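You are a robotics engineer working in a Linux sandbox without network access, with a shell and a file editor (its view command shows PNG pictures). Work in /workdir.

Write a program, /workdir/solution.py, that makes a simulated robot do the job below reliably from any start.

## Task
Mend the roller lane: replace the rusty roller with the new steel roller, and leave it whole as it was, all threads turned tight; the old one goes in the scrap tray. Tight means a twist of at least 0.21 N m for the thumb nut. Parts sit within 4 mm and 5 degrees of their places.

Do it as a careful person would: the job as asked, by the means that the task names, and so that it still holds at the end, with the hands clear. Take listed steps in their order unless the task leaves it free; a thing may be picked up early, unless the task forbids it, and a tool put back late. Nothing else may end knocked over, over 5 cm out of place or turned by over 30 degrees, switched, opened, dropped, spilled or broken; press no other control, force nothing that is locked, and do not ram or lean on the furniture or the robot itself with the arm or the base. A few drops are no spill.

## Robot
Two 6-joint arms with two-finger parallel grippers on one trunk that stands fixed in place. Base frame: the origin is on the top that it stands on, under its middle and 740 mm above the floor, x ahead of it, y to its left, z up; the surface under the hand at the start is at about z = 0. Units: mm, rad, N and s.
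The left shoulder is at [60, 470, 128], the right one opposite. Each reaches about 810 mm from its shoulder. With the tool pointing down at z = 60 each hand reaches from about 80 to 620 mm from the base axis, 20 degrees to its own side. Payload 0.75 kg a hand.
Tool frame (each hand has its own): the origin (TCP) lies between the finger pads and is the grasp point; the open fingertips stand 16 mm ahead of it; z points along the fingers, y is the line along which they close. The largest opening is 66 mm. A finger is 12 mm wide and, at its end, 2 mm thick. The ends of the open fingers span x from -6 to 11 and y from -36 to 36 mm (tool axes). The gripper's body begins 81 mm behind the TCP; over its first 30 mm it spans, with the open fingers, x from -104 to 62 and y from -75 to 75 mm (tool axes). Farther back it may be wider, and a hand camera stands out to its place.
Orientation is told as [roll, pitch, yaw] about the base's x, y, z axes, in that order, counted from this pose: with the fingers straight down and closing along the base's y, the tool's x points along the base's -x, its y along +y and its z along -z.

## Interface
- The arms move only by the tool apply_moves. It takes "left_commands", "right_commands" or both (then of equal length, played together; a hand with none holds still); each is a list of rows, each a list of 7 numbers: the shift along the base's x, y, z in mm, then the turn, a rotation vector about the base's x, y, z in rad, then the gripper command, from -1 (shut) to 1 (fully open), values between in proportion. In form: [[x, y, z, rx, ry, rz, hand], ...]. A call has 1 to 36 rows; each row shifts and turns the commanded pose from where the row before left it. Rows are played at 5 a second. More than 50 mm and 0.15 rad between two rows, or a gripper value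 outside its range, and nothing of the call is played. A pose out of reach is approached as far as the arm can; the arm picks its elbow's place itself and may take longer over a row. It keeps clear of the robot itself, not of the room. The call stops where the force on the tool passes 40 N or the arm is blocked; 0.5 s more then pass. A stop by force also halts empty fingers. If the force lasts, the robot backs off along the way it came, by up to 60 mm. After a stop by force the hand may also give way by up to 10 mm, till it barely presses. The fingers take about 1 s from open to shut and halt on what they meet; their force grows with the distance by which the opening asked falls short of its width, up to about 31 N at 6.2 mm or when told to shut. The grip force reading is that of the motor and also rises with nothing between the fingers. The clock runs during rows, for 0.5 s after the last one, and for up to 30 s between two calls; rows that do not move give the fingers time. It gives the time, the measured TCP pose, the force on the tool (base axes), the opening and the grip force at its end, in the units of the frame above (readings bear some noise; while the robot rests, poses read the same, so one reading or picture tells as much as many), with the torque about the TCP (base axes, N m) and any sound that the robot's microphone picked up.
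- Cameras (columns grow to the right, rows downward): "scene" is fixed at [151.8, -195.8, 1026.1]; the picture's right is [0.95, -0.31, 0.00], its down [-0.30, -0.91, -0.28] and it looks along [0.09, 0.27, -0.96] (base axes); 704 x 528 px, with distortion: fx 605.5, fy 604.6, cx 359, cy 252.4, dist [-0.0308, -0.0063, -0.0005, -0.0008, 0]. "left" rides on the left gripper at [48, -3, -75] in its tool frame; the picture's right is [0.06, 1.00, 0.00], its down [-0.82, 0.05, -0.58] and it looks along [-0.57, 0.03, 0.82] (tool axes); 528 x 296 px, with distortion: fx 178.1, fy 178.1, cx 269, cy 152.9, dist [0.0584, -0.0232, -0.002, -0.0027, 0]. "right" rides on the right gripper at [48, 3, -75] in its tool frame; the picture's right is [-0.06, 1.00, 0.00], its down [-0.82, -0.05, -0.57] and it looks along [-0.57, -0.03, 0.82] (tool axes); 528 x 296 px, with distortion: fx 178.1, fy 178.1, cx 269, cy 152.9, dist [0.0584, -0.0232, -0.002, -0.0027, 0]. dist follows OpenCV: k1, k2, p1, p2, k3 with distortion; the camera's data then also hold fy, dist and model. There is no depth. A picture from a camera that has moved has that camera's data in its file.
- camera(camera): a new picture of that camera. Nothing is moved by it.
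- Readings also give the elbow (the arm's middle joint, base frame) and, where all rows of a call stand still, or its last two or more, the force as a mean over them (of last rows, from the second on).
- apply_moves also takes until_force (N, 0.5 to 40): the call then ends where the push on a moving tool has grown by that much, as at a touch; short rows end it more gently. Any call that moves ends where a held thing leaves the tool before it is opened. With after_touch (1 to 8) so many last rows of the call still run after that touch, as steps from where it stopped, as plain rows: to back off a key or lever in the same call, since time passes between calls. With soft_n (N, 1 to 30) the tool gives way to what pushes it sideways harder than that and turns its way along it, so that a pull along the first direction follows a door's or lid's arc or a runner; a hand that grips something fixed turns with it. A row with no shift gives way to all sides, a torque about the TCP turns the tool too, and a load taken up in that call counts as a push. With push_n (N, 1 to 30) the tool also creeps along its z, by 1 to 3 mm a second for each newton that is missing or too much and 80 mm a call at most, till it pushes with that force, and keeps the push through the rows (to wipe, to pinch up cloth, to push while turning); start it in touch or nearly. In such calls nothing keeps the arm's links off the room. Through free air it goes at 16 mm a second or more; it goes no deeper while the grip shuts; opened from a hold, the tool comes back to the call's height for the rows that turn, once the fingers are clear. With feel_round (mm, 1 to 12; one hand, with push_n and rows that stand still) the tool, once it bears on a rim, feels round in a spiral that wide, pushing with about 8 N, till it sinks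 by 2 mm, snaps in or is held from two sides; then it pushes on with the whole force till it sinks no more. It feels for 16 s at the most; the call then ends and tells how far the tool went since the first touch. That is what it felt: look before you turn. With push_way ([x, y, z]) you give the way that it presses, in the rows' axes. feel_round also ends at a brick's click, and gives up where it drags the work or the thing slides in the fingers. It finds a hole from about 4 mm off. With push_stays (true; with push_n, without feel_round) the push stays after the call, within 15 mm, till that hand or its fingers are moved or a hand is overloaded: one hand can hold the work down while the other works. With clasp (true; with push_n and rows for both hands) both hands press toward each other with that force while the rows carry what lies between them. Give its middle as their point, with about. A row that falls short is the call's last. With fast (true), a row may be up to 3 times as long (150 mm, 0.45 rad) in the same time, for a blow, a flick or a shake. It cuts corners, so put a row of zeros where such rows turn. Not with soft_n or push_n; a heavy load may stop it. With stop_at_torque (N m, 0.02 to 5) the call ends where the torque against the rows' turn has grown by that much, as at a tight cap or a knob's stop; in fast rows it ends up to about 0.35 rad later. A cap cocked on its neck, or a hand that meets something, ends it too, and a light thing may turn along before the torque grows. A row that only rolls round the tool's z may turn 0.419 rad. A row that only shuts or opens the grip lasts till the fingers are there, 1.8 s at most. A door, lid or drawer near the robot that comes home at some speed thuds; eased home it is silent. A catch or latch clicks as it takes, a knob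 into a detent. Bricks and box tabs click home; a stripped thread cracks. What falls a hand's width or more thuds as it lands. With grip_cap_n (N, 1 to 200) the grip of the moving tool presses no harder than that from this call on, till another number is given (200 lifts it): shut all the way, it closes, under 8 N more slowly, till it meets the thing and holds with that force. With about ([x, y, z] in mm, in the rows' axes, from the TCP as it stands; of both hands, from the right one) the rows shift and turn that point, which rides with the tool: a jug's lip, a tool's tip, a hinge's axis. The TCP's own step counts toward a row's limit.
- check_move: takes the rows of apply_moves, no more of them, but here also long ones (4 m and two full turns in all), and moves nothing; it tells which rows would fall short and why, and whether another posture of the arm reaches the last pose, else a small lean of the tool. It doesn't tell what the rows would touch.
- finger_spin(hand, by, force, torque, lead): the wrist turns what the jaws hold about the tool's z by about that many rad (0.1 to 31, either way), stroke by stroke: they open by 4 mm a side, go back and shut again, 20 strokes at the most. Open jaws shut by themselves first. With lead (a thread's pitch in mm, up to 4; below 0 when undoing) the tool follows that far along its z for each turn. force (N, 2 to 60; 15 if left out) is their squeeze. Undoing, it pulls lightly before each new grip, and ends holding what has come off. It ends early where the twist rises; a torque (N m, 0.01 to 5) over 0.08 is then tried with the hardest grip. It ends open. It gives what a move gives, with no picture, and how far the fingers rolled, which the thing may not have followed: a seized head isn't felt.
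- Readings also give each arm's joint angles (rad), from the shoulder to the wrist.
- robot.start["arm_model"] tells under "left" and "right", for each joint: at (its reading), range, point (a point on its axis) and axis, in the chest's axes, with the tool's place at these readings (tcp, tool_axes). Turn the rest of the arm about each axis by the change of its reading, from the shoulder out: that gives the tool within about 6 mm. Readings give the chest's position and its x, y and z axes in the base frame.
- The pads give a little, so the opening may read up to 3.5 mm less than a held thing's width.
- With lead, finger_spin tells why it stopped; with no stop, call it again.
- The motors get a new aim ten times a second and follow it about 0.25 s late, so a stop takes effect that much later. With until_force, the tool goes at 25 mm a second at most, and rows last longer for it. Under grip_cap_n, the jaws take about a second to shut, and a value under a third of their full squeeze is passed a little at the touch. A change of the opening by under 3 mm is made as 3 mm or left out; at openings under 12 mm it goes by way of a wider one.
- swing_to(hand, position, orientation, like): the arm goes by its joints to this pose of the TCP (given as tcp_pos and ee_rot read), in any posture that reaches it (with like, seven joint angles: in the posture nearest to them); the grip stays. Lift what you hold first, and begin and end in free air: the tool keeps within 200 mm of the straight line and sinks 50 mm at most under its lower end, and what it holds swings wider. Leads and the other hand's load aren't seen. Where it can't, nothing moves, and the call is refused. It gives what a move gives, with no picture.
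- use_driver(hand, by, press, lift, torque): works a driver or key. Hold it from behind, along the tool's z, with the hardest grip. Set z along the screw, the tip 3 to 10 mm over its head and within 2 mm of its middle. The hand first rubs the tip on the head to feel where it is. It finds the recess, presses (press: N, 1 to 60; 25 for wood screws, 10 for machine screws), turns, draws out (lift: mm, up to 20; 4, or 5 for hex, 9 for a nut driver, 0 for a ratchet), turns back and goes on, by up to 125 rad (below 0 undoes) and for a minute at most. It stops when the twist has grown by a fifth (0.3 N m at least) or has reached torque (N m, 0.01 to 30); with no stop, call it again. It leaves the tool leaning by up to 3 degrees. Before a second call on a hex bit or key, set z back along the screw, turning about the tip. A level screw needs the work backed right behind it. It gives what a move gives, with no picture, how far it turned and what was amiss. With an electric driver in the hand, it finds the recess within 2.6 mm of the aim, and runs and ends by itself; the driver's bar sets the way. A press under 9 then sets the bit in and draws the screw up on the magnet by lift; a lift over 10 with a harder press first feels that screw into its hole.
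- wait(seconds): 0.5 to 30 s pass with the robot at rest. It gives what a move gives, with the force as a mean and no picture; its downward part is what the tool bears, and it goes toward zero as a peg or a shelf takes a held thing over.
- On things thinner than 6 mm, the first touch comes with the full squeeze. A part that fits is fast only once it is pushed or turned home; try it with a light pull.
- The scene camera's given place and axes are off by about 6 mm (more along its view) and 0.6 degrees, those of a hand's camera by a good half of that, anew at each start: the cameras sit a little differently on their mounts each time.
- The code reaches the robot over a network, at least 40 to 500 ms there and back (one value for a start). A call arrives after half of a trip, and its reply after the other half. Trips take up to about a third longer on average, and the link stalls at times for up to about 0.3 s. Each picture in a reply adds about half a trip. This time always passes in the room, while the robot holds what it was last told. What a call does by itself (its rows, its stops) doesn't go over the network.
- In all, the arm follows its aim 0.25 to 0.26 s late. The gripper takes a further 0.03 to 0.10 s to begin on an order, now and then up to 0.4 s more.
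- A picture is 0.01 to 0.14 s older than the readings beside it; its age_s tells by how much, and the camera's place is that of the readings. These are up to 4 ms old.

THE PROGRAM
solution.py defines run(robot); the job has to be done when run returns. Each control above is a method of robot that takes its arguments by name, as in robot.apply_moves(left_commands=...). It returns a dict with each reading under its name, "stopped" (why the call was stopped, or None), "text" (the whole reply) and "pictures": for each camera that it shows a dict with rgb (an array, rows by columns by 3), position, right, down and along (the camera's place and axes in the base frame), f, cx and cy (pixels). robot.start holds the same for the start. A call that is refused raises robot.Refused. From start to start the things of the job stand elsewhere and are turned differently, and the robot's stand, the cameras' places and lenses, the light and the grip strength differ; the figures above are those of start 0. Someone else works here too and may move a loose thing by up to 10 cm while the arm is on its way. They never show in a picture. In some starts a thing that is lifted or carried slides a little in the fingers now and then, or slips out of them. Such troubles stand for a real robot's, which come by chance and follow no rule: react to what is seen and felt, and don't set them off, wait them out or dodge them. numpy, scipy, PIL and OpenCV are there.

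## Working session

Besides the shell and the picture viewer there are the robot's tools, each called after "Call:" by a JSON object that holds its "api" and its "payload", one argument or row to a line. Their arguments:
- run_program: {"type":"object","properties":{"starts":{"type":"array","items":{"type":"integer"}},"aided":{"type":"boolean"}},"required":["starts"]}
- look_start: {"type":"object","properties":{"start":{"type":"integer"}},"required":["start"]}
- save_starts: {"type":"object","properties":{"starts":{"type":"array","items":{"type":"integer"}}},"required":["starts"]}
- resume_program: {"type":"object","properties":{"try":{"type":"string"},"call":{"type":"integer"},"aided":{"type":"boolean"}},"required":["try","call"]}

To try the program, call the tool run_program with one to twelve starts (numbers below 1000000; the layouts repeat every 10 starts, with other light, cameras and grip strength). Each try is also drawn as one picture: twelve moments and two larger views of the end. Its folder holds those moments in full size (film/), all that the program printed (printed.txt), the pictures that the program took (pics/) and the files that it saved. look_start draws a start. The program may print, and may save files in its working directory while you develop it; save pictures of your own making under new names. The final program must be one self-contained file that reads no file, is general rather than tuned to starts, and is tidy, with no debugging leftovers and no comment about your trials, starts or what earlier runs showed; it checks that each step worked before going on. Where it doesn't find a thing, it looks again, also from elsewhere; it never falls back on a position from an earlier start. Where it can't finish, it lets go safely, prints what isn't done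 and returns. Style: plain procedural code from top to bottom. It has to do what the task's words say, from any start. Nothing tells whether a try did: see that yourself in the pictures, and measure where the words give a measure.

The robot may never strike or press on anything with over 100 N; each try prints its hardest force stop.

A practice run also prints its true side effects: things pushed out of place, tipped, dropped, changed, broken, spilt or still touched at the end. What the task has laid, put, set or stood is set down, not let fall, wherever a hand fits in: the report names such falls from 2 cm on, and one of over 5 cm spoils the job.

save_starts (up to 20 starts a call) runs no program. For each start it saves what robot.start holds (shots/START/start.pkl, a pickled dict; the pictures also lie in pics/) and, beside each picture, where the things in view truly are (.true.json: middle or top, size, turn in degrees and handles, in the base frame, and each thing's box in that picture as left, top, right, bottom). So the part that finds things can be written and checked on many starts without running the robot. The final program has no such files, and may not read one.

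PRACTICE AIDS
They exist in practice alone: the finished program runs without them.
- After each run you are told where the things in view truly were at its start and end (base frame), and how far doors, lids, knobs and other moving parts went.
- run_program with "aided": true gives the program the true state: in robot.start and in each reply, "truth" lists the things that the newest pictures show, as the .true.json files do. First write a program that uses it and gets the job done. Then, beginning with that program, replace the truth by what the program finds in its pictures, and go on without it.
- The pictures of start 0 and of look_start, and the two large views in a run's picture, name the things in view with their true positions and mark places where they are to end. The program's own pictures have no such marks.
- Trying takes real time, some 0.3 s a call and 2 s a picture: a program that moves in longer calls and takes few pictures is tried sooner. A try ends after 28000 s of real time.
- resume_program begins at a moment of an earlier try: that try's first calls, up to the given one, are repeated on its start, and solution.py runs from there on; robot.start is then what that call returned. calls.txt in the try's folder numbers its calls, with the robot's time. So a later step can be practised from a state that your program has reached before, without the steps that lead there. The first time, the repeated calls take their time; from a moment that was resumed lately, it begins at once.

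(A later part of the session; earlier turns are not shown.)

```bash
cd /workdir; cat src/f_bench.py
```

```text
# ---------------------------------------------------------------- the room
# The room is a dict with the arms, the things and two maps: where bare bench has been seen,
# and where the air has been seen to be open at the height at which parts are carried.

CELL = 5.0
GRID = np.dstack(np.meshgrid(np.arange(-200, 900, CELL), np.arange(-900, 1000, CELL)))
CRUISE, CARRIED = 150.0, 125.0


def make_room(robot):
    stacks = [[make_nut(side + " thumb nut", flat(0, y, 96)), make_bar(side + " guide rail", 26, YELLOW, flat(0, y, 75)),
               make_bar(side + " keeper bar", 12, GREY, flat(0, y, 56))] for side, y in (("far", SIDE_Y), ("near", -SIDE_Y))]
    rollers = [make_roller("steel roller", STEEL, flat(x, 0, AXLE_Z, np.pi / 2)) for x in SLOTS]
    room = {"robot": robot, "arms": [make_arm(robot, hand) for hand in ("left", "right")],
            "lane": make_thing("lane", [shape(frame_solids(), kind="lane")], match=0.05, share=0.35),
            "tray": make_thing("scrap tray", [shape(tray_solids(), kind="tray")]),
            "cradle": make_thing("cradle", [shape([box((0, 0, 0), (140, 60, 26), BENCH)], kind="cradle")]),
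            "spare": make_roller("new roller", STEEL), "stacks": stacks, "rollers": rollers,
            "gains": white_balance(robot.start["pictures"]["scene"]),
            "bare": np.zeros(GRID.shape[:2], bool), "open": np.zeros(GRID.shape[:2], bool)}
    rebuild(room)
    return room


def parts_of(room):
    return room["stacks"][0] + room["stacks"][1] + room["rollers"] + [room["spare"]]


def rebuild(room):
    """Renews the lane's body from the parts that sit in it."""
    seated = [part for part in parts_of(room) if part["place"] is not None]
    solids = [solid for part in seated for solid in placed(part["body"]["solids"], part["place"])]
    room["lane"]["body"] = make_body(frame_solids() + solids)


def position(room, thing):
    return thing["at"] if thing["place"] is None else room["lane"]["at"] @ thing["place"]


def lying_about(room, but=None):
    """The things that are known to stand on the bench."""
    held = [arm["held"] for arm in room["arms"]] + [but]
    return [thing for thing in [room["lane"], room["tray"], room["cradle"]] + parts_of(room)
            if thing["place"] is None and thing["at"] is not None and not thing["lost"]
            and not any(thing is other for other in held)]


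def scrapped(room, part):
    """Whether this is the rusty roller, and it lies on the tray's floor."""
    off = apply(inv(room["tray"]["at"]), position(room, part)[:3, 3])
    return part is room["rusty"] and (np.abs(off) < [40, 40, 9]).all()


def lose(room, part, why):
    """Notes that a part is not where it was thought to be, and gives up the step."""
    part["at"], part["place"], part["lost"] = position(room, part), None, True
    rebuild(room)
    raise Trouble(f"the {part['name']} {why}")


def covered(things, margin):
    mask = np.zeros(GRID.shape[:2], bool)
    for thing in things:
        local = (GRID - thing["at"][:2, 3]) @ thing["at"][:2, :2]
        mask |= (np.abs(local) < thing["half"][:2] + margin).all(2)
    return mask


def map_bench(room, view):
    bench = cv2.medianBlur(np.uint8(view["maps"][BENCH] > 0.5), 7).astype(np.float32)
    close = norm(GRID - view["T"][:2, 3], axis=2) < 1.5 * view["T"][2, 3]
    for name, height in (("bare", 0.0), ("open", CARRIED)):
        value, shown = from_above(view, bench, GRID, height)
        seen = np.uint8((value * shown > 0.5) & close)
        room[name] |= cv2.morphologyEx(seen, cv2.MORPH_OPEN, np.ones((5, 5), np.uint8)) > 0


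def tall_things(room):
    """Where something may stand higher than parts are carried."""
    unknown = ~(room["open"] | covered(lying_about(room), 25))
    tall = cv2.morphologyEx(np.uint8(unknown), cv2.MORPH_OPEN, np.ones((15, 15), np.uint8)) > 0
    for centre in [np.zeros(2)] + [arm["shoulder"] for arm in room["arms"]]:
        tall |= norm(GRID - centre, axis=2) < 90
    return tall


def on_map(values, points):
    column, row = np.moveaxis(np.round((np.asarray(points)[..., :2] - GRID[0, 0]) / CELL).astype(int), -1, 0)
    return values[np.clip(row, 0, values.shape[0] - 1), np.clip(column, 0, values.shape[1] - 1)]


# ---------------------------------------------------------------- getting about

def intrusion(arm, depth, path):
    """How deep the fingers and what they hold get into a map's obstacles along a path. The trunk counts most."""
    points = np.array([[0, 0, 0], [30, 30, 0], [30, -30, 0], [-30, 30, 0], [-30, -30, 0]])
    if arm["held"]:
        along = np.outer(np.linspace(-1.1, 1.1, 9), [arm["held"]["half"][0], 0, 0])
        points = np.vstack([points, apply(arm["in_hand"], along)])
    tools = [true_forward(arm, q)[0] for q in path]
    return max(on_map(depth, apply(tool, points)).max() + 200 * by_trunk(tool[:2, 3]) for tool in tools)


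def tucked(arm, T, q):
    """The joint angles that draw a pose in toward the shoulder, with the wrist as at q."""
    out = T[:2, 3] - arm["shoulder"]
    inner = posture(arm, flat(*(arm["shoulder"] + 290 * out / norm(out)), max(T[2, 3], 190)) @ POINT_DOWN)
    return np.r_[inner[:5], q[5]]


def rise(arm):
    if where(arm)[2, 3] < CRUISE - 8:
        line(arm, backed(where(arm), CRUISE), 12)


def travel(room, arm, goal):
    """Rises to the cruising height and swings to a pose, round tall things if need be."""
    rise(arm)
    first, last = arm["q"], posture(arm, goal)
    if last is None:
        raise Trouble(f"a place is out of the {arm['hand']} arm's reach")
    depth = depth_in(tall_things(room), CELL)
    path = route(arm, first, last)
    if intrusion(arm, depth, path) > intrusion(arm, depth, [first, last]) + 10:
        stops = [first, tucked(arm, where(arm), first), tucked(arm, goal, last), last]
        detour = [q for a, b in zip(stops, stops[1:]) for q in route(arm, a, b)]
        path = min(path, detour, key=lambda way: intrusion(arm, depth, way))
    follow(arm, path)


def facing(arm, bearing, radius, height):
    """The pose at this bearing and distance from the shoulder from which the camera looks outward."""
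    return flat(*arm["shoulder"], height, bearing * np.sign(arm["shoulder"][1])) @ pose((radius, 0, 0)) @ POINT_DOWN


def rest(room, arm):
    goal = facing(arm, 80 * DEG, 260, np.clip(where(arm)[2, 3], 240, 300))
    if norm(gap(goal, where(arm))[:3]) > 40:
        travel(room, arm, goal)


def vantages(room, arm, at):
    """Poses from which the hand camera sees a thing well: across it from above, then aslant."""
    out = at[:2, 3] - arm["shoulder"]
    bearing = np.arctan2(out[1], out[0])
    across = bearing + wrap(yaw_of(at) + np.pi / 2 - bearing, np.pi)
    depth = depth_in(tall_things(room), CELL)
    poses = []
    for yaw, distance in ((across, 25), (bearing + 1, 90), (bearing - 1, 90), (bearing, 140)):
        stand = out - distance * np.array([np.cos(yaw), np.sin(yaw)])
        stand *= np.clip(norm(stand), 200, 515) / norm(stand)
        T = flat(*(arm["shoulder"] + stand), 200, yaw) @ POINT_DOWN
        if posture(arm, T) is not None:
            poses.append(T)
    return sorted(poses, key=lambda T: on_map(depth, T[:3, 3]) > 30)


# ---------------------------------------------------------------- finding things

def check_hold(room, arm, view):
    """Measures how the part sits in the fingers."""
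    part, eye = arm["held"], inv(arm["mount"])
    behind = [(thing["body"], inv(view["T"]) @ thing["at"]) for thing in lying_about(room)]
    spread = {"nut": [2, 0.7, 2, 0.02, 0.05, 1e-4],
              "roller": [3, 0.7, 2, 1e-4, 0.07, 0.012],
              "bar": [3, 0.7, 3, 0.017, 0.07, 0.012]}
    pivot = eye @ pose(arm["in_hand"][:3, 3])
    result = fit(view, part["body"], eye @ arm["in_hand"], pivot, spread[part["kind"]], behind)
    if result["share"] > part["share"]:
        arm["in_hand"] = arm["mount"] @ result["T"]
    return result["share"] > part["share"]


def take_view(room, arm):
    """A hand's picture. What the hand holds is measured in it, and then left out like the fingers."""
    view = make_view(arm["robot"].camera(camera=arm["hand"])["pictures"][arm["hand"]], arm["gains"])
    view["T"] = where(arm) @ arm["mount"]
    hide_fingers(view, arm["mount"], float(reading(arm, "opening")))
    if arm["held"]:
        check_hold(room, arm, view)
        hide_body(view, arm["held"]["body"], inv(arm["mount"]) @ arm["in_hand"])
    return view


def turns_of(thing):
    return [0.0] if thing["kind"] == "nut" else np.arange(-90, 90, 4) * DEG


def spot_in(room, view, thing, near, radius):
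    """Where a thing seems to be in a picture, within the arms' reach and not in some other thing's place. Or None."""
    barred = covered([other for other in lying_about(room, thing) if other["kind"] in ("lane", "tray", thing["kind"])], 10)
    barred |= np.all([norm(GRID - arm["shoulder"], axis=2) > 630 for arm in room["arms"]], 0) | by_trunk(GRID)
    at, score = search(view, thing, near, radius, turns_of(thing), lambda places: on_map(barred, places))
    return at if score > thing["match"] else None


def sight(room, arm, view, thing):
    """Searches a hand's picture for a thing near where it was, and learns its pose. Returns whether it is there."""
    guess = spot_in(room, view, thing, thing["at"], 140)
    if guess is None:
        return False
    moved = np.abs(gap(guess, thing["at"]))
    if norm(moved[:2]) > 45 or moved[5] > 12 * DEG:
        trial, doubt = dict(thing, at=guess), (15, 0, 0.1)
    else:
        trial, doubt = dict(thing), (max(1.0, 0.3 * norm(moved[:2])), 0, 0.005 + 0.3 * moved[5])
    if not locate(arm, view, trial, doubt, guess):
        return False
    thing["at"] = trial["at"]
    return True


def inspect(room, arm, thing, wanted=1):
    """Looks at a thing from one place after another, till it has been seen so often. Returns whether it was seen."""
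    count = 0
    set_grip(arm, 0 if arm["held"] else FULL_OPENING)
    for vantage in vantages(room, arm, thing["at"]):
        travel(room, arm, vantage)
        view = take_view(room, arm)
        if sight(room, arm, view, thing):
            map_bench(room, view)
            count += 1
        if count == wanted:
            break
    return count > 0


def scene_view(room):
    """A picture of the scene camera. Once the lane is known, it tells the camera's true pose."""
    view = make_view(room["robot"].camera(camera="scene")["pictures"]["scene"], room["gains"])
    view["T"] = room.get("scene pose", view["T"])
    return view


def overviews(room):
    """Pictures of the whole bench: from the scene camera with the arms out of its way, then from the hands."""
    for arm in room["arms"]:
        rest(room, arm)
    yield scene_view(room)
    for arm in room["arms"]:
        for bearing in (-70, -35, 0, 45):
            travel(room, arm, facing(arm, bearing * DEG, 300, 230))
            yield take_view(room, arm)
        rest(room, arm)


def nearest_arm(room, T):
    return min(room["arms"], key=lambda arm: norm(T[:2, 3] - arm["shoulder"]))


def other_arm(room, arm):
    return room["arms"][arm is room["arms"][0]]


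def hunt(room, thing, height, yaw=0.0, wanted=1):
    """Looks for a thing all over the bench, and makes sure of it from close by."""
    last = thing["at"]
    for view in overviews(room):
        map_bench(room, view)
        guess = spot_in(room, view, thing, flat(300, 100, height, yaw), 650)
        if guess is not None:
            thing["at"], arm = guess, nearest_arm(room, guess)
            rest(room, other_arm(room, arm))
            if inspect(room, arm, thing, wanted):
                return
            thing["at"] = last
    raise Trouble(f"the {thing['name']} cannot be found")


def rust_on_rollers(room, view):
    """How rusty each of the lane's rollers looks."""
    points = np.array([[(x, y, AXLE_Z + 8) for y in np.linspace(-45, 45, 10)] for x in SLOTS])
    pixels = project(view, apply(inv(view["T"]) @ room["lane"]["at"], points))
    return (sample(view["maps"][RUST], pixels) * usable(view, pixels)).mean(1)


def find_lane(room):
    """Finds the lane and its rusty roller, which does not show on the model's steel ones."""
    lane = room["lane"]
    for view in overviews(room):
        lane["at"] = spot_in(room, view, lane, flat(300, 100, 0, -np.pi / 2), 650)
        if lane["at"] is None:
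            continue
        T = inv(view["T"]) @ lane["at"]
        result = fit(view, lane["body"], T, T, [15, 15, 9, 0.01, 0.01, 0.07], reaches=(8, 5, 4, 3))
        lane["at"] = levelled(view["T"] @ result["T"])
        lane["at"][2, 3] = 0
        view["T"] = lane["at"] @ inv(result["T"])
        rust = rust_on_rollers(room, view)
        if result["share"] > 0.4 and rust.max() > np.sort(rust)[-2] + 0.15:
            if view["free"].all():
                room["scene pose"] = view["T"]
            map_bench(room, view)
            return int(rust.argmax())
    raise Trouble("the lane with its rusty roller cannot be found")


def survey(room, lane):
    """Finds the lane, the tray and the spare, learns the arms' errors on them, and maps the free bench."""
    slot = find_lane(room)
    room["rusty"] = room["rollers"][slot] = make_roller("rusty roller", RUST, room["rollers"][slot]["home"])
    room["spare"]["home"] = room["rusty"]["home"]
    rebuild(room)
    arm = room["worker"] = nearest_arm(room, lane["at"])
    if not inspect(room, arm, lane, 3):
        hunt(room, lane, 0.0, yaw_of(lane["at"]), 3)
    for bearing in (-15, 20, 55):
        travel(room, arm, facing(arm, bearing * DEG, 330, 260))
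        view = take_view(room, arm)
        locate(arm, view, lane, (0.5, 0, 0.002))
        map_bench(room, view)
    hunt(room, room["tray"], 17.5, wanted=3)
    hunt(room, room["spare"], 30.0)
    room["cradle"]["at"] = room["spare"]["at"]
    rest(room, other_arm(room, arm))


def over_stud(room, tool):
    """Whether the gripper's body would come down on a stud or its thumb nut, with the fingers at the bench."""
    studs = apply(inv(tool) @ room["lane"]["at"], [stack[0]["home"][:3, 3] for stack in room["stacks"]])
    return (np.abs(studs[:, :2] - [-21, 0]) < [113, 105]).all(1).any()


def free_spot(room, part, arms, reserved, margin):
    """A pose on bare bench for a part, that these arms reach, and near to where the part is. Or None.

    Places well within reach and well away from tall things come first.
    """
    arm, source = arms[0], position(room, part)
    tall = tall_things(room)
    space = depth_in(room["bare"] & ~covered(lying_about(room, part) + reserved, 0), CELL)
    headroom = depth_in(~tall, CELL)
    good = (headroom > 2 * margin) & (depth_in(~covered([room["lane"]], 0), CELL) > 25 + margin)
    risk = np.maximum(180 - headroom, 0) * (len(arms) == 1)
    for other in arms:
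        out = GRID - other["shoulder"]
        risk += np.maximum(np.abs(norm(out, axis=2) - 370) - 85, 0)
        past_trunk = np.clip(-out @ other["shoulder"] / (norm(out, axis=2) ** 2 + 1), 0, 1)
        good &= np.abs(norm(out, axis=2) - 410) < (210 if len(arms) > 1 else 145)
        good &= norm(other["shoulder"] + past_trunk[..., None] * out, axis=2) > 135
    places = GRID[::2, ::2][good[::2, ::2]]
    start = arm["q"]
    if arm["held"] is not part:
        start = posture(arm, backed(tool_pose(arm, part, source, reach(arm, part, source)), CRUISE))
    out, source_out = places - arm["shoulder"], source[:2, 3] - arm["shoulder"]
    swing = np.arctan2(out[:, 1], out[:, 0]) - np.arctan2(source_out[1], source_out[0])
    choices = []
    for yaw in [0.0] if part["kind"] == "nut" else np.arange(0, 360, 10) * DEG:
        along = np.outer(np.linspace(-1, 1, 21) * max(part["half"][0] - part["half"][1] - 10, 0), [np.cos(yaw), np.sin(yaw)])
        clearance = on_map(space, places[:, None] + along).min(1) - part["half"][1]
        turn = np.abs(wrap(yaw - yaw_of(source) - swing))
        cost = norm(places - source[:2, 3], axis=1) + turn * {"nut": 0, "roller": 15, "bar": 50}[part["kind"]]
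        cost += on_map(risk, places) * (6 if len(arms) == 1 else 2)
        choices += [(cost[k], *places[k], yaw) for k in np.flatnonzero(clearance > margin)]
    depth, best = depth_in(tall, CELL), (np.inf, None)
    for cost, x, y, yaw in sorted(choices)[:900:3]:
        at = flat(x, y, part["half"][2], yaw)
        if cost > best[0]:
            break
        twists = [twist_for(other, part, at, 10) for other in arms]
        if all(twist is not None for twist in twists):
            tools = [tool_pose(other, part, at, twist) for other, twist in zip(arms, twists)]
            loaded = dict(arm, held=part, in_hand=inv(part["hold"] @ POINT_DOWN))
            path = route(arm, start, posture(arm, backed(tools[0], CRUISE)))
            cost += 10 * max(intrusion(loaded, depth, path) - intrusion(loaded, depth, [start]) - 10, 0)
            cost += 1000 * any(over_stud(room, tool) for tool in tools)
            best = min(best, (cost, at), key=lambda choice: choice[0])
    return best[1]


def share_bench(room, parts, arms):
    """Gives each part a spot of its own, the long ones first, with as much room round it as there is."""
    for margin in (45, 37, 30, 24):
        for part in parts:
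            part["spot"] = None
        for part in sorted(parts, key=lambda part: -part["half"][0]):
            reserved = [dict(other, at=other["spot"]) for other in parts_of(room) if other["spot"] is not None]
            part["spot"] = free_spot(room, part, arms, reserved, margin)
        if all(part["spot"] is not None for part in parts):
            break
```

```bash
cd /workdir; cat src/e_arm.py
```

```text
# ---------------------------------------------------------------- the arms
# An arm is a dict. Its joints stick within a dead band round their aim, and its true pose differs from the read
# one by an error that is learnt from the hand camera: joint offsets, a shift of the whole arm and a local rest.

JOINTS = [0, 1, 3, 4, 5, 6]
DEAD_BAND = np.array([4.5, 7.0, 5.0, 2.0, 2.2, 2.5]) / 1000
JOINT_STEP = np.array([1.0, 1.5, 1.5, 2.0, 2.0, 2.0]) / 1000
LOCAL_ERROR = np.array([1.2, 1.2, 1.2, 0.007, 0.007, 0.007])
FULL_OPENING = 66.0
TOUCH = 6.0
POINT_DOWN = pose(turn=(0, np.pi, 0))


def make_arm(robot, hand):
    start = robot.start
    model = start["arm_model"][hand]
    chest = pose(start["chest position"])
    home = pose(apply(chest, model["tcp"]))
    home[:3, :3] = Rotation.from_matrix(np.array(model["tool_axes"]).T).as_matrix()
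    axes = np.array(model["axis"])[JOINTS]
    spread = np.r_[np.array([1.5, 1.5, 1.5, 3, 3, 3]) * DEG, 11, 11, 4, np.array([0.4, 0.4, 1.5]) * DEG, LOCAL_ERROR]
    arm = {"robot": robot, "hand": hand, "home": home, "at": np.array(model["at"])[JOINTS],
           "axes": axes / norm(axes, axis=1, keepdims=True), "points": apply(chest, model["point"])[JOINTS],
           "range": np.array(model["range"])[JOINTS], "grip": 1.0, "held": None, "lead": np.zeros(6), "friction": [0.15],
           "error": np.zeros(18), "cov": np.diag(spread ** 2)}
    note(arm, start)
    arm["aim"], arm["passed"], arm["command"] = arm["q"], arm["q"], None
    arm["seen_from"], arm["shoulder"] = read_pose(arm), arm["points"][0, :2]
    arm["gains"] = white_balance(start["pictures"][hand])
    view = make_view(start["pictures"][hand], arm["gains"])
    arm["mount"] = fit_mount(view, reading(arm, "opening"), inv(read_pose(arm)) @ view["T"])
    return arm


def reading(arm, name):
    return np.array(arm["reply"][arm["hand"] + "_" + name], float)


def read_pose(arm):
    T = pose(reading(arm, "tcp_pos"))
    T[:3, :3] = Rotation.from_euler("xyz", reading(arm, "ee_rot")).as_matrix()
    return T @ POINT_DOWN


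def note(arm, reply):
    """Takes in a reply. The tool's pose is read more finely than the joints, so it refines them."""
    arm["reply"] = reply
    q = reading(arm, "joint angles")[JOINTS]
    T, J = forward(arm, q)
    arm["q"] = q + np.clip(np.linalg.lstsq(J, gap(read_pose(arm), T), rcond=None)[0], -0.004, 0.004)


def forward(arm, q):
    """The tool's pose as read at these joint angles, and its Jacobian."""
    T = np.eye(4)
    axes, points = np.zeros((6, 3)), np.zeros((6, 3))
    for k in range(6):
        axes[k], points[k] = T[:3, :3] @ arm["axes"][k], apply(T, arm["points"][k])
        step = pose(turn=arm["axes"][k] * (q[k] - arm["at"][k]))
        step[:3, 3] = arm["points"][k] - step[:3, :3] @ arm["points"][k]
        T = T @ step
    T = T @ arm["home"]
    return T, np.c_[np.cross(axes, T[:3, 3] - points), axes].T


def shift_terms(lever):
    """What a small shift and turn about a point do to a pose that lies at this lever from it."""
    terms = np.eye(6)
    terms[:3, 3:] = np.cross(np.eye(3), lever).T
    return terms


def error_terms(T, J):
    return np.c_[J, shift_terms(T[:3, 3] - [300, 0, 0]), np.eye(6)]


def true_forward(arm, q):
    T, J = forward(arm, q)
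    return nudged(T, error_terms(T, J) @ arm["error"]), J


def where(arm):
    """The best estimate of the tool's true pose."""
    return true_forward(arm, arm["q"])[0]


def solve(arm, goal, q):
    """The joint angles near q that truly put the tool at the goal, or None."""
    for _ in range(30):
        T, J = true_forward(arm, q)
        miss = gap(goal, T)
        if norm(miss[:3]) < 0.02 and norm(miss[3:]) < 1e-4:
            return q
        step = np.linalg.lstsq(J, miss, rcond=None)[0]
        q = q + step * min(1, 0.4 / np.abs(step).max())
    return None


def by_trunk(places):
    """Whether places are too close to the trunk for a hand, or lie behind it."""
    x, y = places[..., 0], places[..., 1]
    return np.hypot(np.maximum(x, 0), y) < 115 + np.maximum(-x, 0)


def posture(arm, goal):
    """The joint angles of the usual posture for a pose, or None if it is out of reach."""
    reach = goal[:2, 3] - arm["shoulder"]
    if not 170 < norm(reach) < 700 or by_trunk(goal[:2, 3]):
        return None
    q = np.array([np.arctan2(reach[1], reach[0]) * arm["axes"][0, 2], 0.1, 1.5, 0.0, 1.5, 0.0])
    T, J = forward(arm, q)
    turn = T[:3, :3].T @ goal[:3, 0]
    q[5] = np.arctan2(turn[1], turn[0]) * np.sign(J[3:, 5] @ T[:3, 2])
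    q = solve(arm, goal, q)
    if q is None:
        return None
    q[5] = wrap(q[5])
    inside = (q > arm["range"][:, 0] + 0.05) & (q < arm["range"][:, 1] - 0.05)
    return q if inside.all() and q[2] > 0.4 and q[4] > 0.3 else None


def fell_short(arm):
    return "out of reach" in arm["reply"]["text"]


def send(arm, steps, **options):
    """Plays steps of the tool. Returns why the arm stopped early, or None."""
    rows = [[float(value) for value in step] + [arm["grip"]] for step in steps]
    for step in steps if arm["command"] is not None else []:
        arm["command"] = pose(turn=step[3:]) @ arm["command"]
    for first in range(0, len(rows), 36):
        note(arm, arm["robot"].apply_moves(**{arm["hand"] + "_commands": rows[first:first + 36]}, **options))
        if arm["reply"]["stopped"]:
            arm["aim"], arm["passed"], arm["lead"] = arm["q"], arm["q"], np.zeros(6)
            if "stop_at_torque" not in options or "measured" in arm["reply"]["stopped"]:
                arm["command"] = None
            break
        if fell_short(arm):
            arm["command"] = None
            break
    part, stopped = arm["held"], arm["reply"]["stopped"]
    if part and (reading(arm, "opening") < 0.6 * part["width"] or "left the tool" in str(stopped)):
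        part["at"], part["lost"], arm["held"] = where(arm) @ arm["in_hand"], True, None
        raise Trouble(f"the {part['name']} slipped out of the fingers")
    return stopped


def follow(arm, path, free=True):
    """Leads the joints along a path of angles, each aim set ahead by the dead band.

    In free air the joints rest one dead band behind their aim, which tells anew where that aim is.
    An arm that cannot get to the path's end goes back the way it came.
    """
    if free:
        arm["aim"], arm["passed"] = arm["q"] + arm["lead"], arm["q"]
    steps, before = [], forward(arm, arm["aim"])[0]
    for q in path:
        moving = np.abs(q - arm["passed"]) > JOINT_STEP
        arm["lead"] = np.where(moving, np.sign(q - arm["passed"]) * DEAD_BAND, arm["lead"])
        arm["passed"] = np.where(moving, q, arm["passed"])
        arm["aim"] = q + arm["lead"]
        T = forward(arm, arm["aim"])[0]
        step = gap(T, before)
        parts = int(max(norm(step[:3]) / 48, norm(step[3:]) / 0.145)) + 1
        steps += [step / parts] * parts
        before = T
    stopped = send(arm, steps)
    if stopped:
        raise Trouble(f"the {arm['hand']} arm was stopped: {stopped}")
    if fell_short(arm) and norm(gap(read_pose(arm), before)[:3]) > 25:
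        way_back = path[:norm(np.array(path) - arm["q"], axis=1).argmin()][::-1]
        if way_back:
            follow(arm, way_back)
        raise Trouble(f"the {arm['hand']} arm cannot get there")


def line(arm, goal, step=15.0, free=True):
    """Moves the tool straight to a pose near by."""
    start, q, path = where(arm), arm["q"], []
    way = gap(goal, start)
    count = int(max(norm(way[:3]) / step, norm(way[3:]) / 0.1)) + 1
    for k in range(1, count + 1):
        q = solve(arm, nudged(start, way * k / count), q)
        if q is None:
            raise Trouble(f"a pose is out of the {arm['hand']} arm's reach")
        path.append(q)
    follow(arm, path, free)


def route(arm, first, last):
    """Joint angles along a swing that does not sag on its way, and begins and ends gently."""
    low, high = (true_forward(arm, q)[0][2, 3] for q in (first, last))
    count = int(np.max(np.abs(last - first) / [0.07, 0.1, 0.1, 0.12, 0.12, 0.14])) + 2
    path = []
    for share in (1 - np.cos(np.linspace(0, np.pi, count + 1)[1:])) / 2:
        q = first + share * (last - first)
        T = true_forward(arm, q)[0]
        level = solve(arm, raised(T, low + share * (high - low) - T[2, 3]), q)
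        path.append(q if level is None else level)
    return path


def settle(arm, goal, within=1.5):
    """Corrects the tool's pose in free air."""
    for _ in range(6):
        miss = gap(goal, where(arm))
        if max(norm(miss[:2]), abs(miss[2]), 130 * norm(miss[3:5]), 100 * abs(miss[5])) < within:
            return
        line(arm, nudged(goal, -0.15 * miss))


def trim(arm, goal, within=0.5):
    """Corrects the tool's place and heading more finely, with the joints of the wrist alone."""
    for _ in range(6):
        miss = gap(goal, where(arm))[[0, 1, 5]]
        if max(norm(miss[:2]), 110 * abs(miss[2])) < within:
            return
        step = np.linalg.solve(forward(arm, arm["q"])[1][[0, 1, 5], 3:], miss)
        follow(arm, [arm["q"] + np.r_[0, 0, 0, np.clip(0.75 * step, -0.012, 0.012)]])


def backed(T, height):
    """A tool's pose drawn back along its own axis to a height."""
    return T @ pose((0, 0, (height - T[2, 3]) / T[2, 2]))


def lower(arm, goal, step=2.5, stiff_wrist=False, aslant=False):
    """Lowers the tool onto a pose in short steps, till it is there or meets something. Returns how far above it ends.

    With a stiff wrist it goes straight down from where it is, which keeps its place best over a short way.
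    Aslant, it goes along its own axis.
    """
    asked = left = height = where(arm)[2, 3] - goal[2, 3]
    start, slope = arm["q"], np.r_[np.linalg.solve(forward(arm, arm["q"])[1][:3, :3], [0, 0, -1]), 0, 0, 0]
    drag = [3.0]
    while left > 0.7 and left - asked < 12:
        asked -= min(step, left)
        if stiff_wrist:
            follow(arm, [start + slope * (height - asked)], free=False)
        else:
            line(arm, backed(goal, goal[2, 3] + asked) if aslant else raised(goal, asked), free=False)
        before, left = left, where(arm)[2, 3] - goal[2, 3]
        stalled = before - left < 0.4 * min(step, before)
        if reading(arm, "force")[2] - np.median(drag) > (TOUCH if stalled else 1.7 * TOUCH):
            break
        if not stalled:
            drag.append(reading(arm, "force")[2])
    return left


def wiggle(arm, goal, size):
    """Keeps the push, while the wrist leads the tool once round the goal's axis and twists it to and fro."""
    J = forward(arm, arm["q"])[1][[0, 1, 5], 3:]
    miss = gap(goal, where(arm))[[0, 1, 5]]
    angles = np.linspace(0, 2 * np.pi, 14)
    offsets = np.vstack([size * np.c_[np.cos(angles), np.sin(angles), np.sin(3 * angles) / 150], np.zeros(3)])
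    push = (arm["aim"] - arm["lead"])[:3]
    follow(arm, [np.r_[push, arm["q"][3:] + np.linalg.solve(J, miss + offset)] for offset in offsets], free=False)


def work_down(arm, goal, height):
    """Lowers the tool to a height above its goal, feeling round whatever is in the way. Returns whether it got there.

    Once the part has gone some way in, what guides it tells its place better than the pictures did.
    """
    size, lowest, top = 0.0, np.inf, where(arm)[2, 3]
    while size < 3:
        left = lower(arm, raised(goal, -4)) - 4
        if left < height + 2.5:
            return True
        size, lowest = 0.8 if left < lowest - 3 else size + 0.8, min(left, lowest)
        if size < 1 and where(arm)[2, 3] < top - 6:
            goal = nudged(goal, gap(where(arm), goal) * [1, 1, 0, 0, 0, 0])
        wiggle(arm, goal, size)
    return False


def ease(arm):
    """Takes the push off what the tool touches."""
    follow(arm, [arm["q"]], free=False)


def learn_command(arm):
    """Tells the arm a pose outright, in free air. The wrist can turn alone only about the axis that was told."""
    if arm["command"] is None:
        command = read_pose(arm)
        note(arm, arm["robot"].swing_to(hand=arm["hand"], position=list(command[:3, 3] + [0, 0, 8]),
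                                        orientation=list(reading(arm, "ee_rot")), like=list(reading(arm, "joint angles"))))
        arm["aim"], arm["passed"], arm["lead"], arm["command"] = arm["q"], arm["q"], np.zeros(6), command


def roll(arm, angle, step=0.4, **options):
    """Turns the wrist alone; a positive angle is anticlockwise, seen from above. Returns why it stopped, or None."""
    T, J = forward(arm, arm["aim"])
    count = int(abs(angle) / step) + 1
    change = -np.eye(6)[5] * np.sign(J[3:, 5] @ T[:3, 2]) * angle
    arm["aim"], arm["passed"] = arm["aim"] + change, arm["passed"] + change
    arm["lead"][5] = np.copysign(DEAD_BAND[5], change[5])
    axis = (T if arm["command"] is None else arm["command"])[:3, 2]
    return send(arm, [np.r_[0, 0, 0, -axis * angle / count]] * count, **options)


def wrist(arm, q=None):
    """The wrist's angle, anticlockwise as seen from above."""
    T, J = forward(arm, arm["q"] if q is None else q)
    return -(arm["q"] if q is None else q)[5] * np.sign(J[3:, 5] @ T[:3, 2])


def set_grip(arm, opening, **options):
    """Returns the opening that the fingers come to."""
    grip = float(np.clip(2 * opening / FULL_OPENING - 1, -1, 1))
    if grip != arm["grip"]:
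        arm["grip"] = grip
        send(arm, [np.zeros(6)], **options)
    return float(reading(arm, "opening"))


def locate(arm, view, thing, doubt, guess=None):
    """Corrects both the arm's error and a thing's pose from a picture. Returns whether the thing was seen there.

    doubt is how far the thing may be off: sideways, in height and in its turn. guess is where it seems to be.
    """
    T, J = forward(arm, arm["q"])
    terms = error_terms(T, J)
    kept = 0.9 * np.exp(-norm(gap(T, arm["seen_from"]) * [1, 1, 1, 60, 60, 60]) / 150)
    fade = np.r_[np.ones(12), np.full(6, kept)]
    error = arm["error"] * fade
    cov = arm["cov"] * np.outer(fade, fade) + np.diag(np.r_[np.zeros(12), LOCAL_ERROR ** 2 * (1 - kept ** 2)])
    tool = nudged(T, terms @ error)
    play = [doubt[0], doubt[0], doubt[1], 0, 0, doubt[2] * (thing["kind"] != "nut")]
    own = shift_terms(tool[:3, 3] - thing["at"][:3, 3]) * play
    expected = terms @ cov @ terms.T + own @ own.T
    eye = inv(tool @ arm["mount"])
    blur = np.sqrt(np.trace(expected[:3, :3])) + 150 * np.sqrt(np.trace(expected[3:, 3:]))
    result = fit(view, thing["body"], eye @ (thing["at"] if guess is None else guess), eye @ pose(tool[:3, 3]), expected,
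                 reaches=(14, 9, 6, 4, 3) if blur > 14 else (10, 6, 4, 3))
    if result["share"] < thing["share"] or result["lengthwise"] < 0.25 or result["count"] < 20:
        return False
    gain = cov @ terms.T @ inv(expected)
    arm["error"] = error + gain @ gap(thing["at"] @ inv(result["T"]) @ inv(arm["mount"]), tool)
    arm["cov"], arm["seen_from"] = cov - gain @ (expected - result["cov"]) @ gain.T, T
    view["T"] = where(arm) @ arm["mount"]
    height = thing["at"][2, 3]
    thing["at"] = levelled(view["T"] @ result["T"])
    if not doubt[1]:
        thing["at"][2, 3] = height
    return True
```

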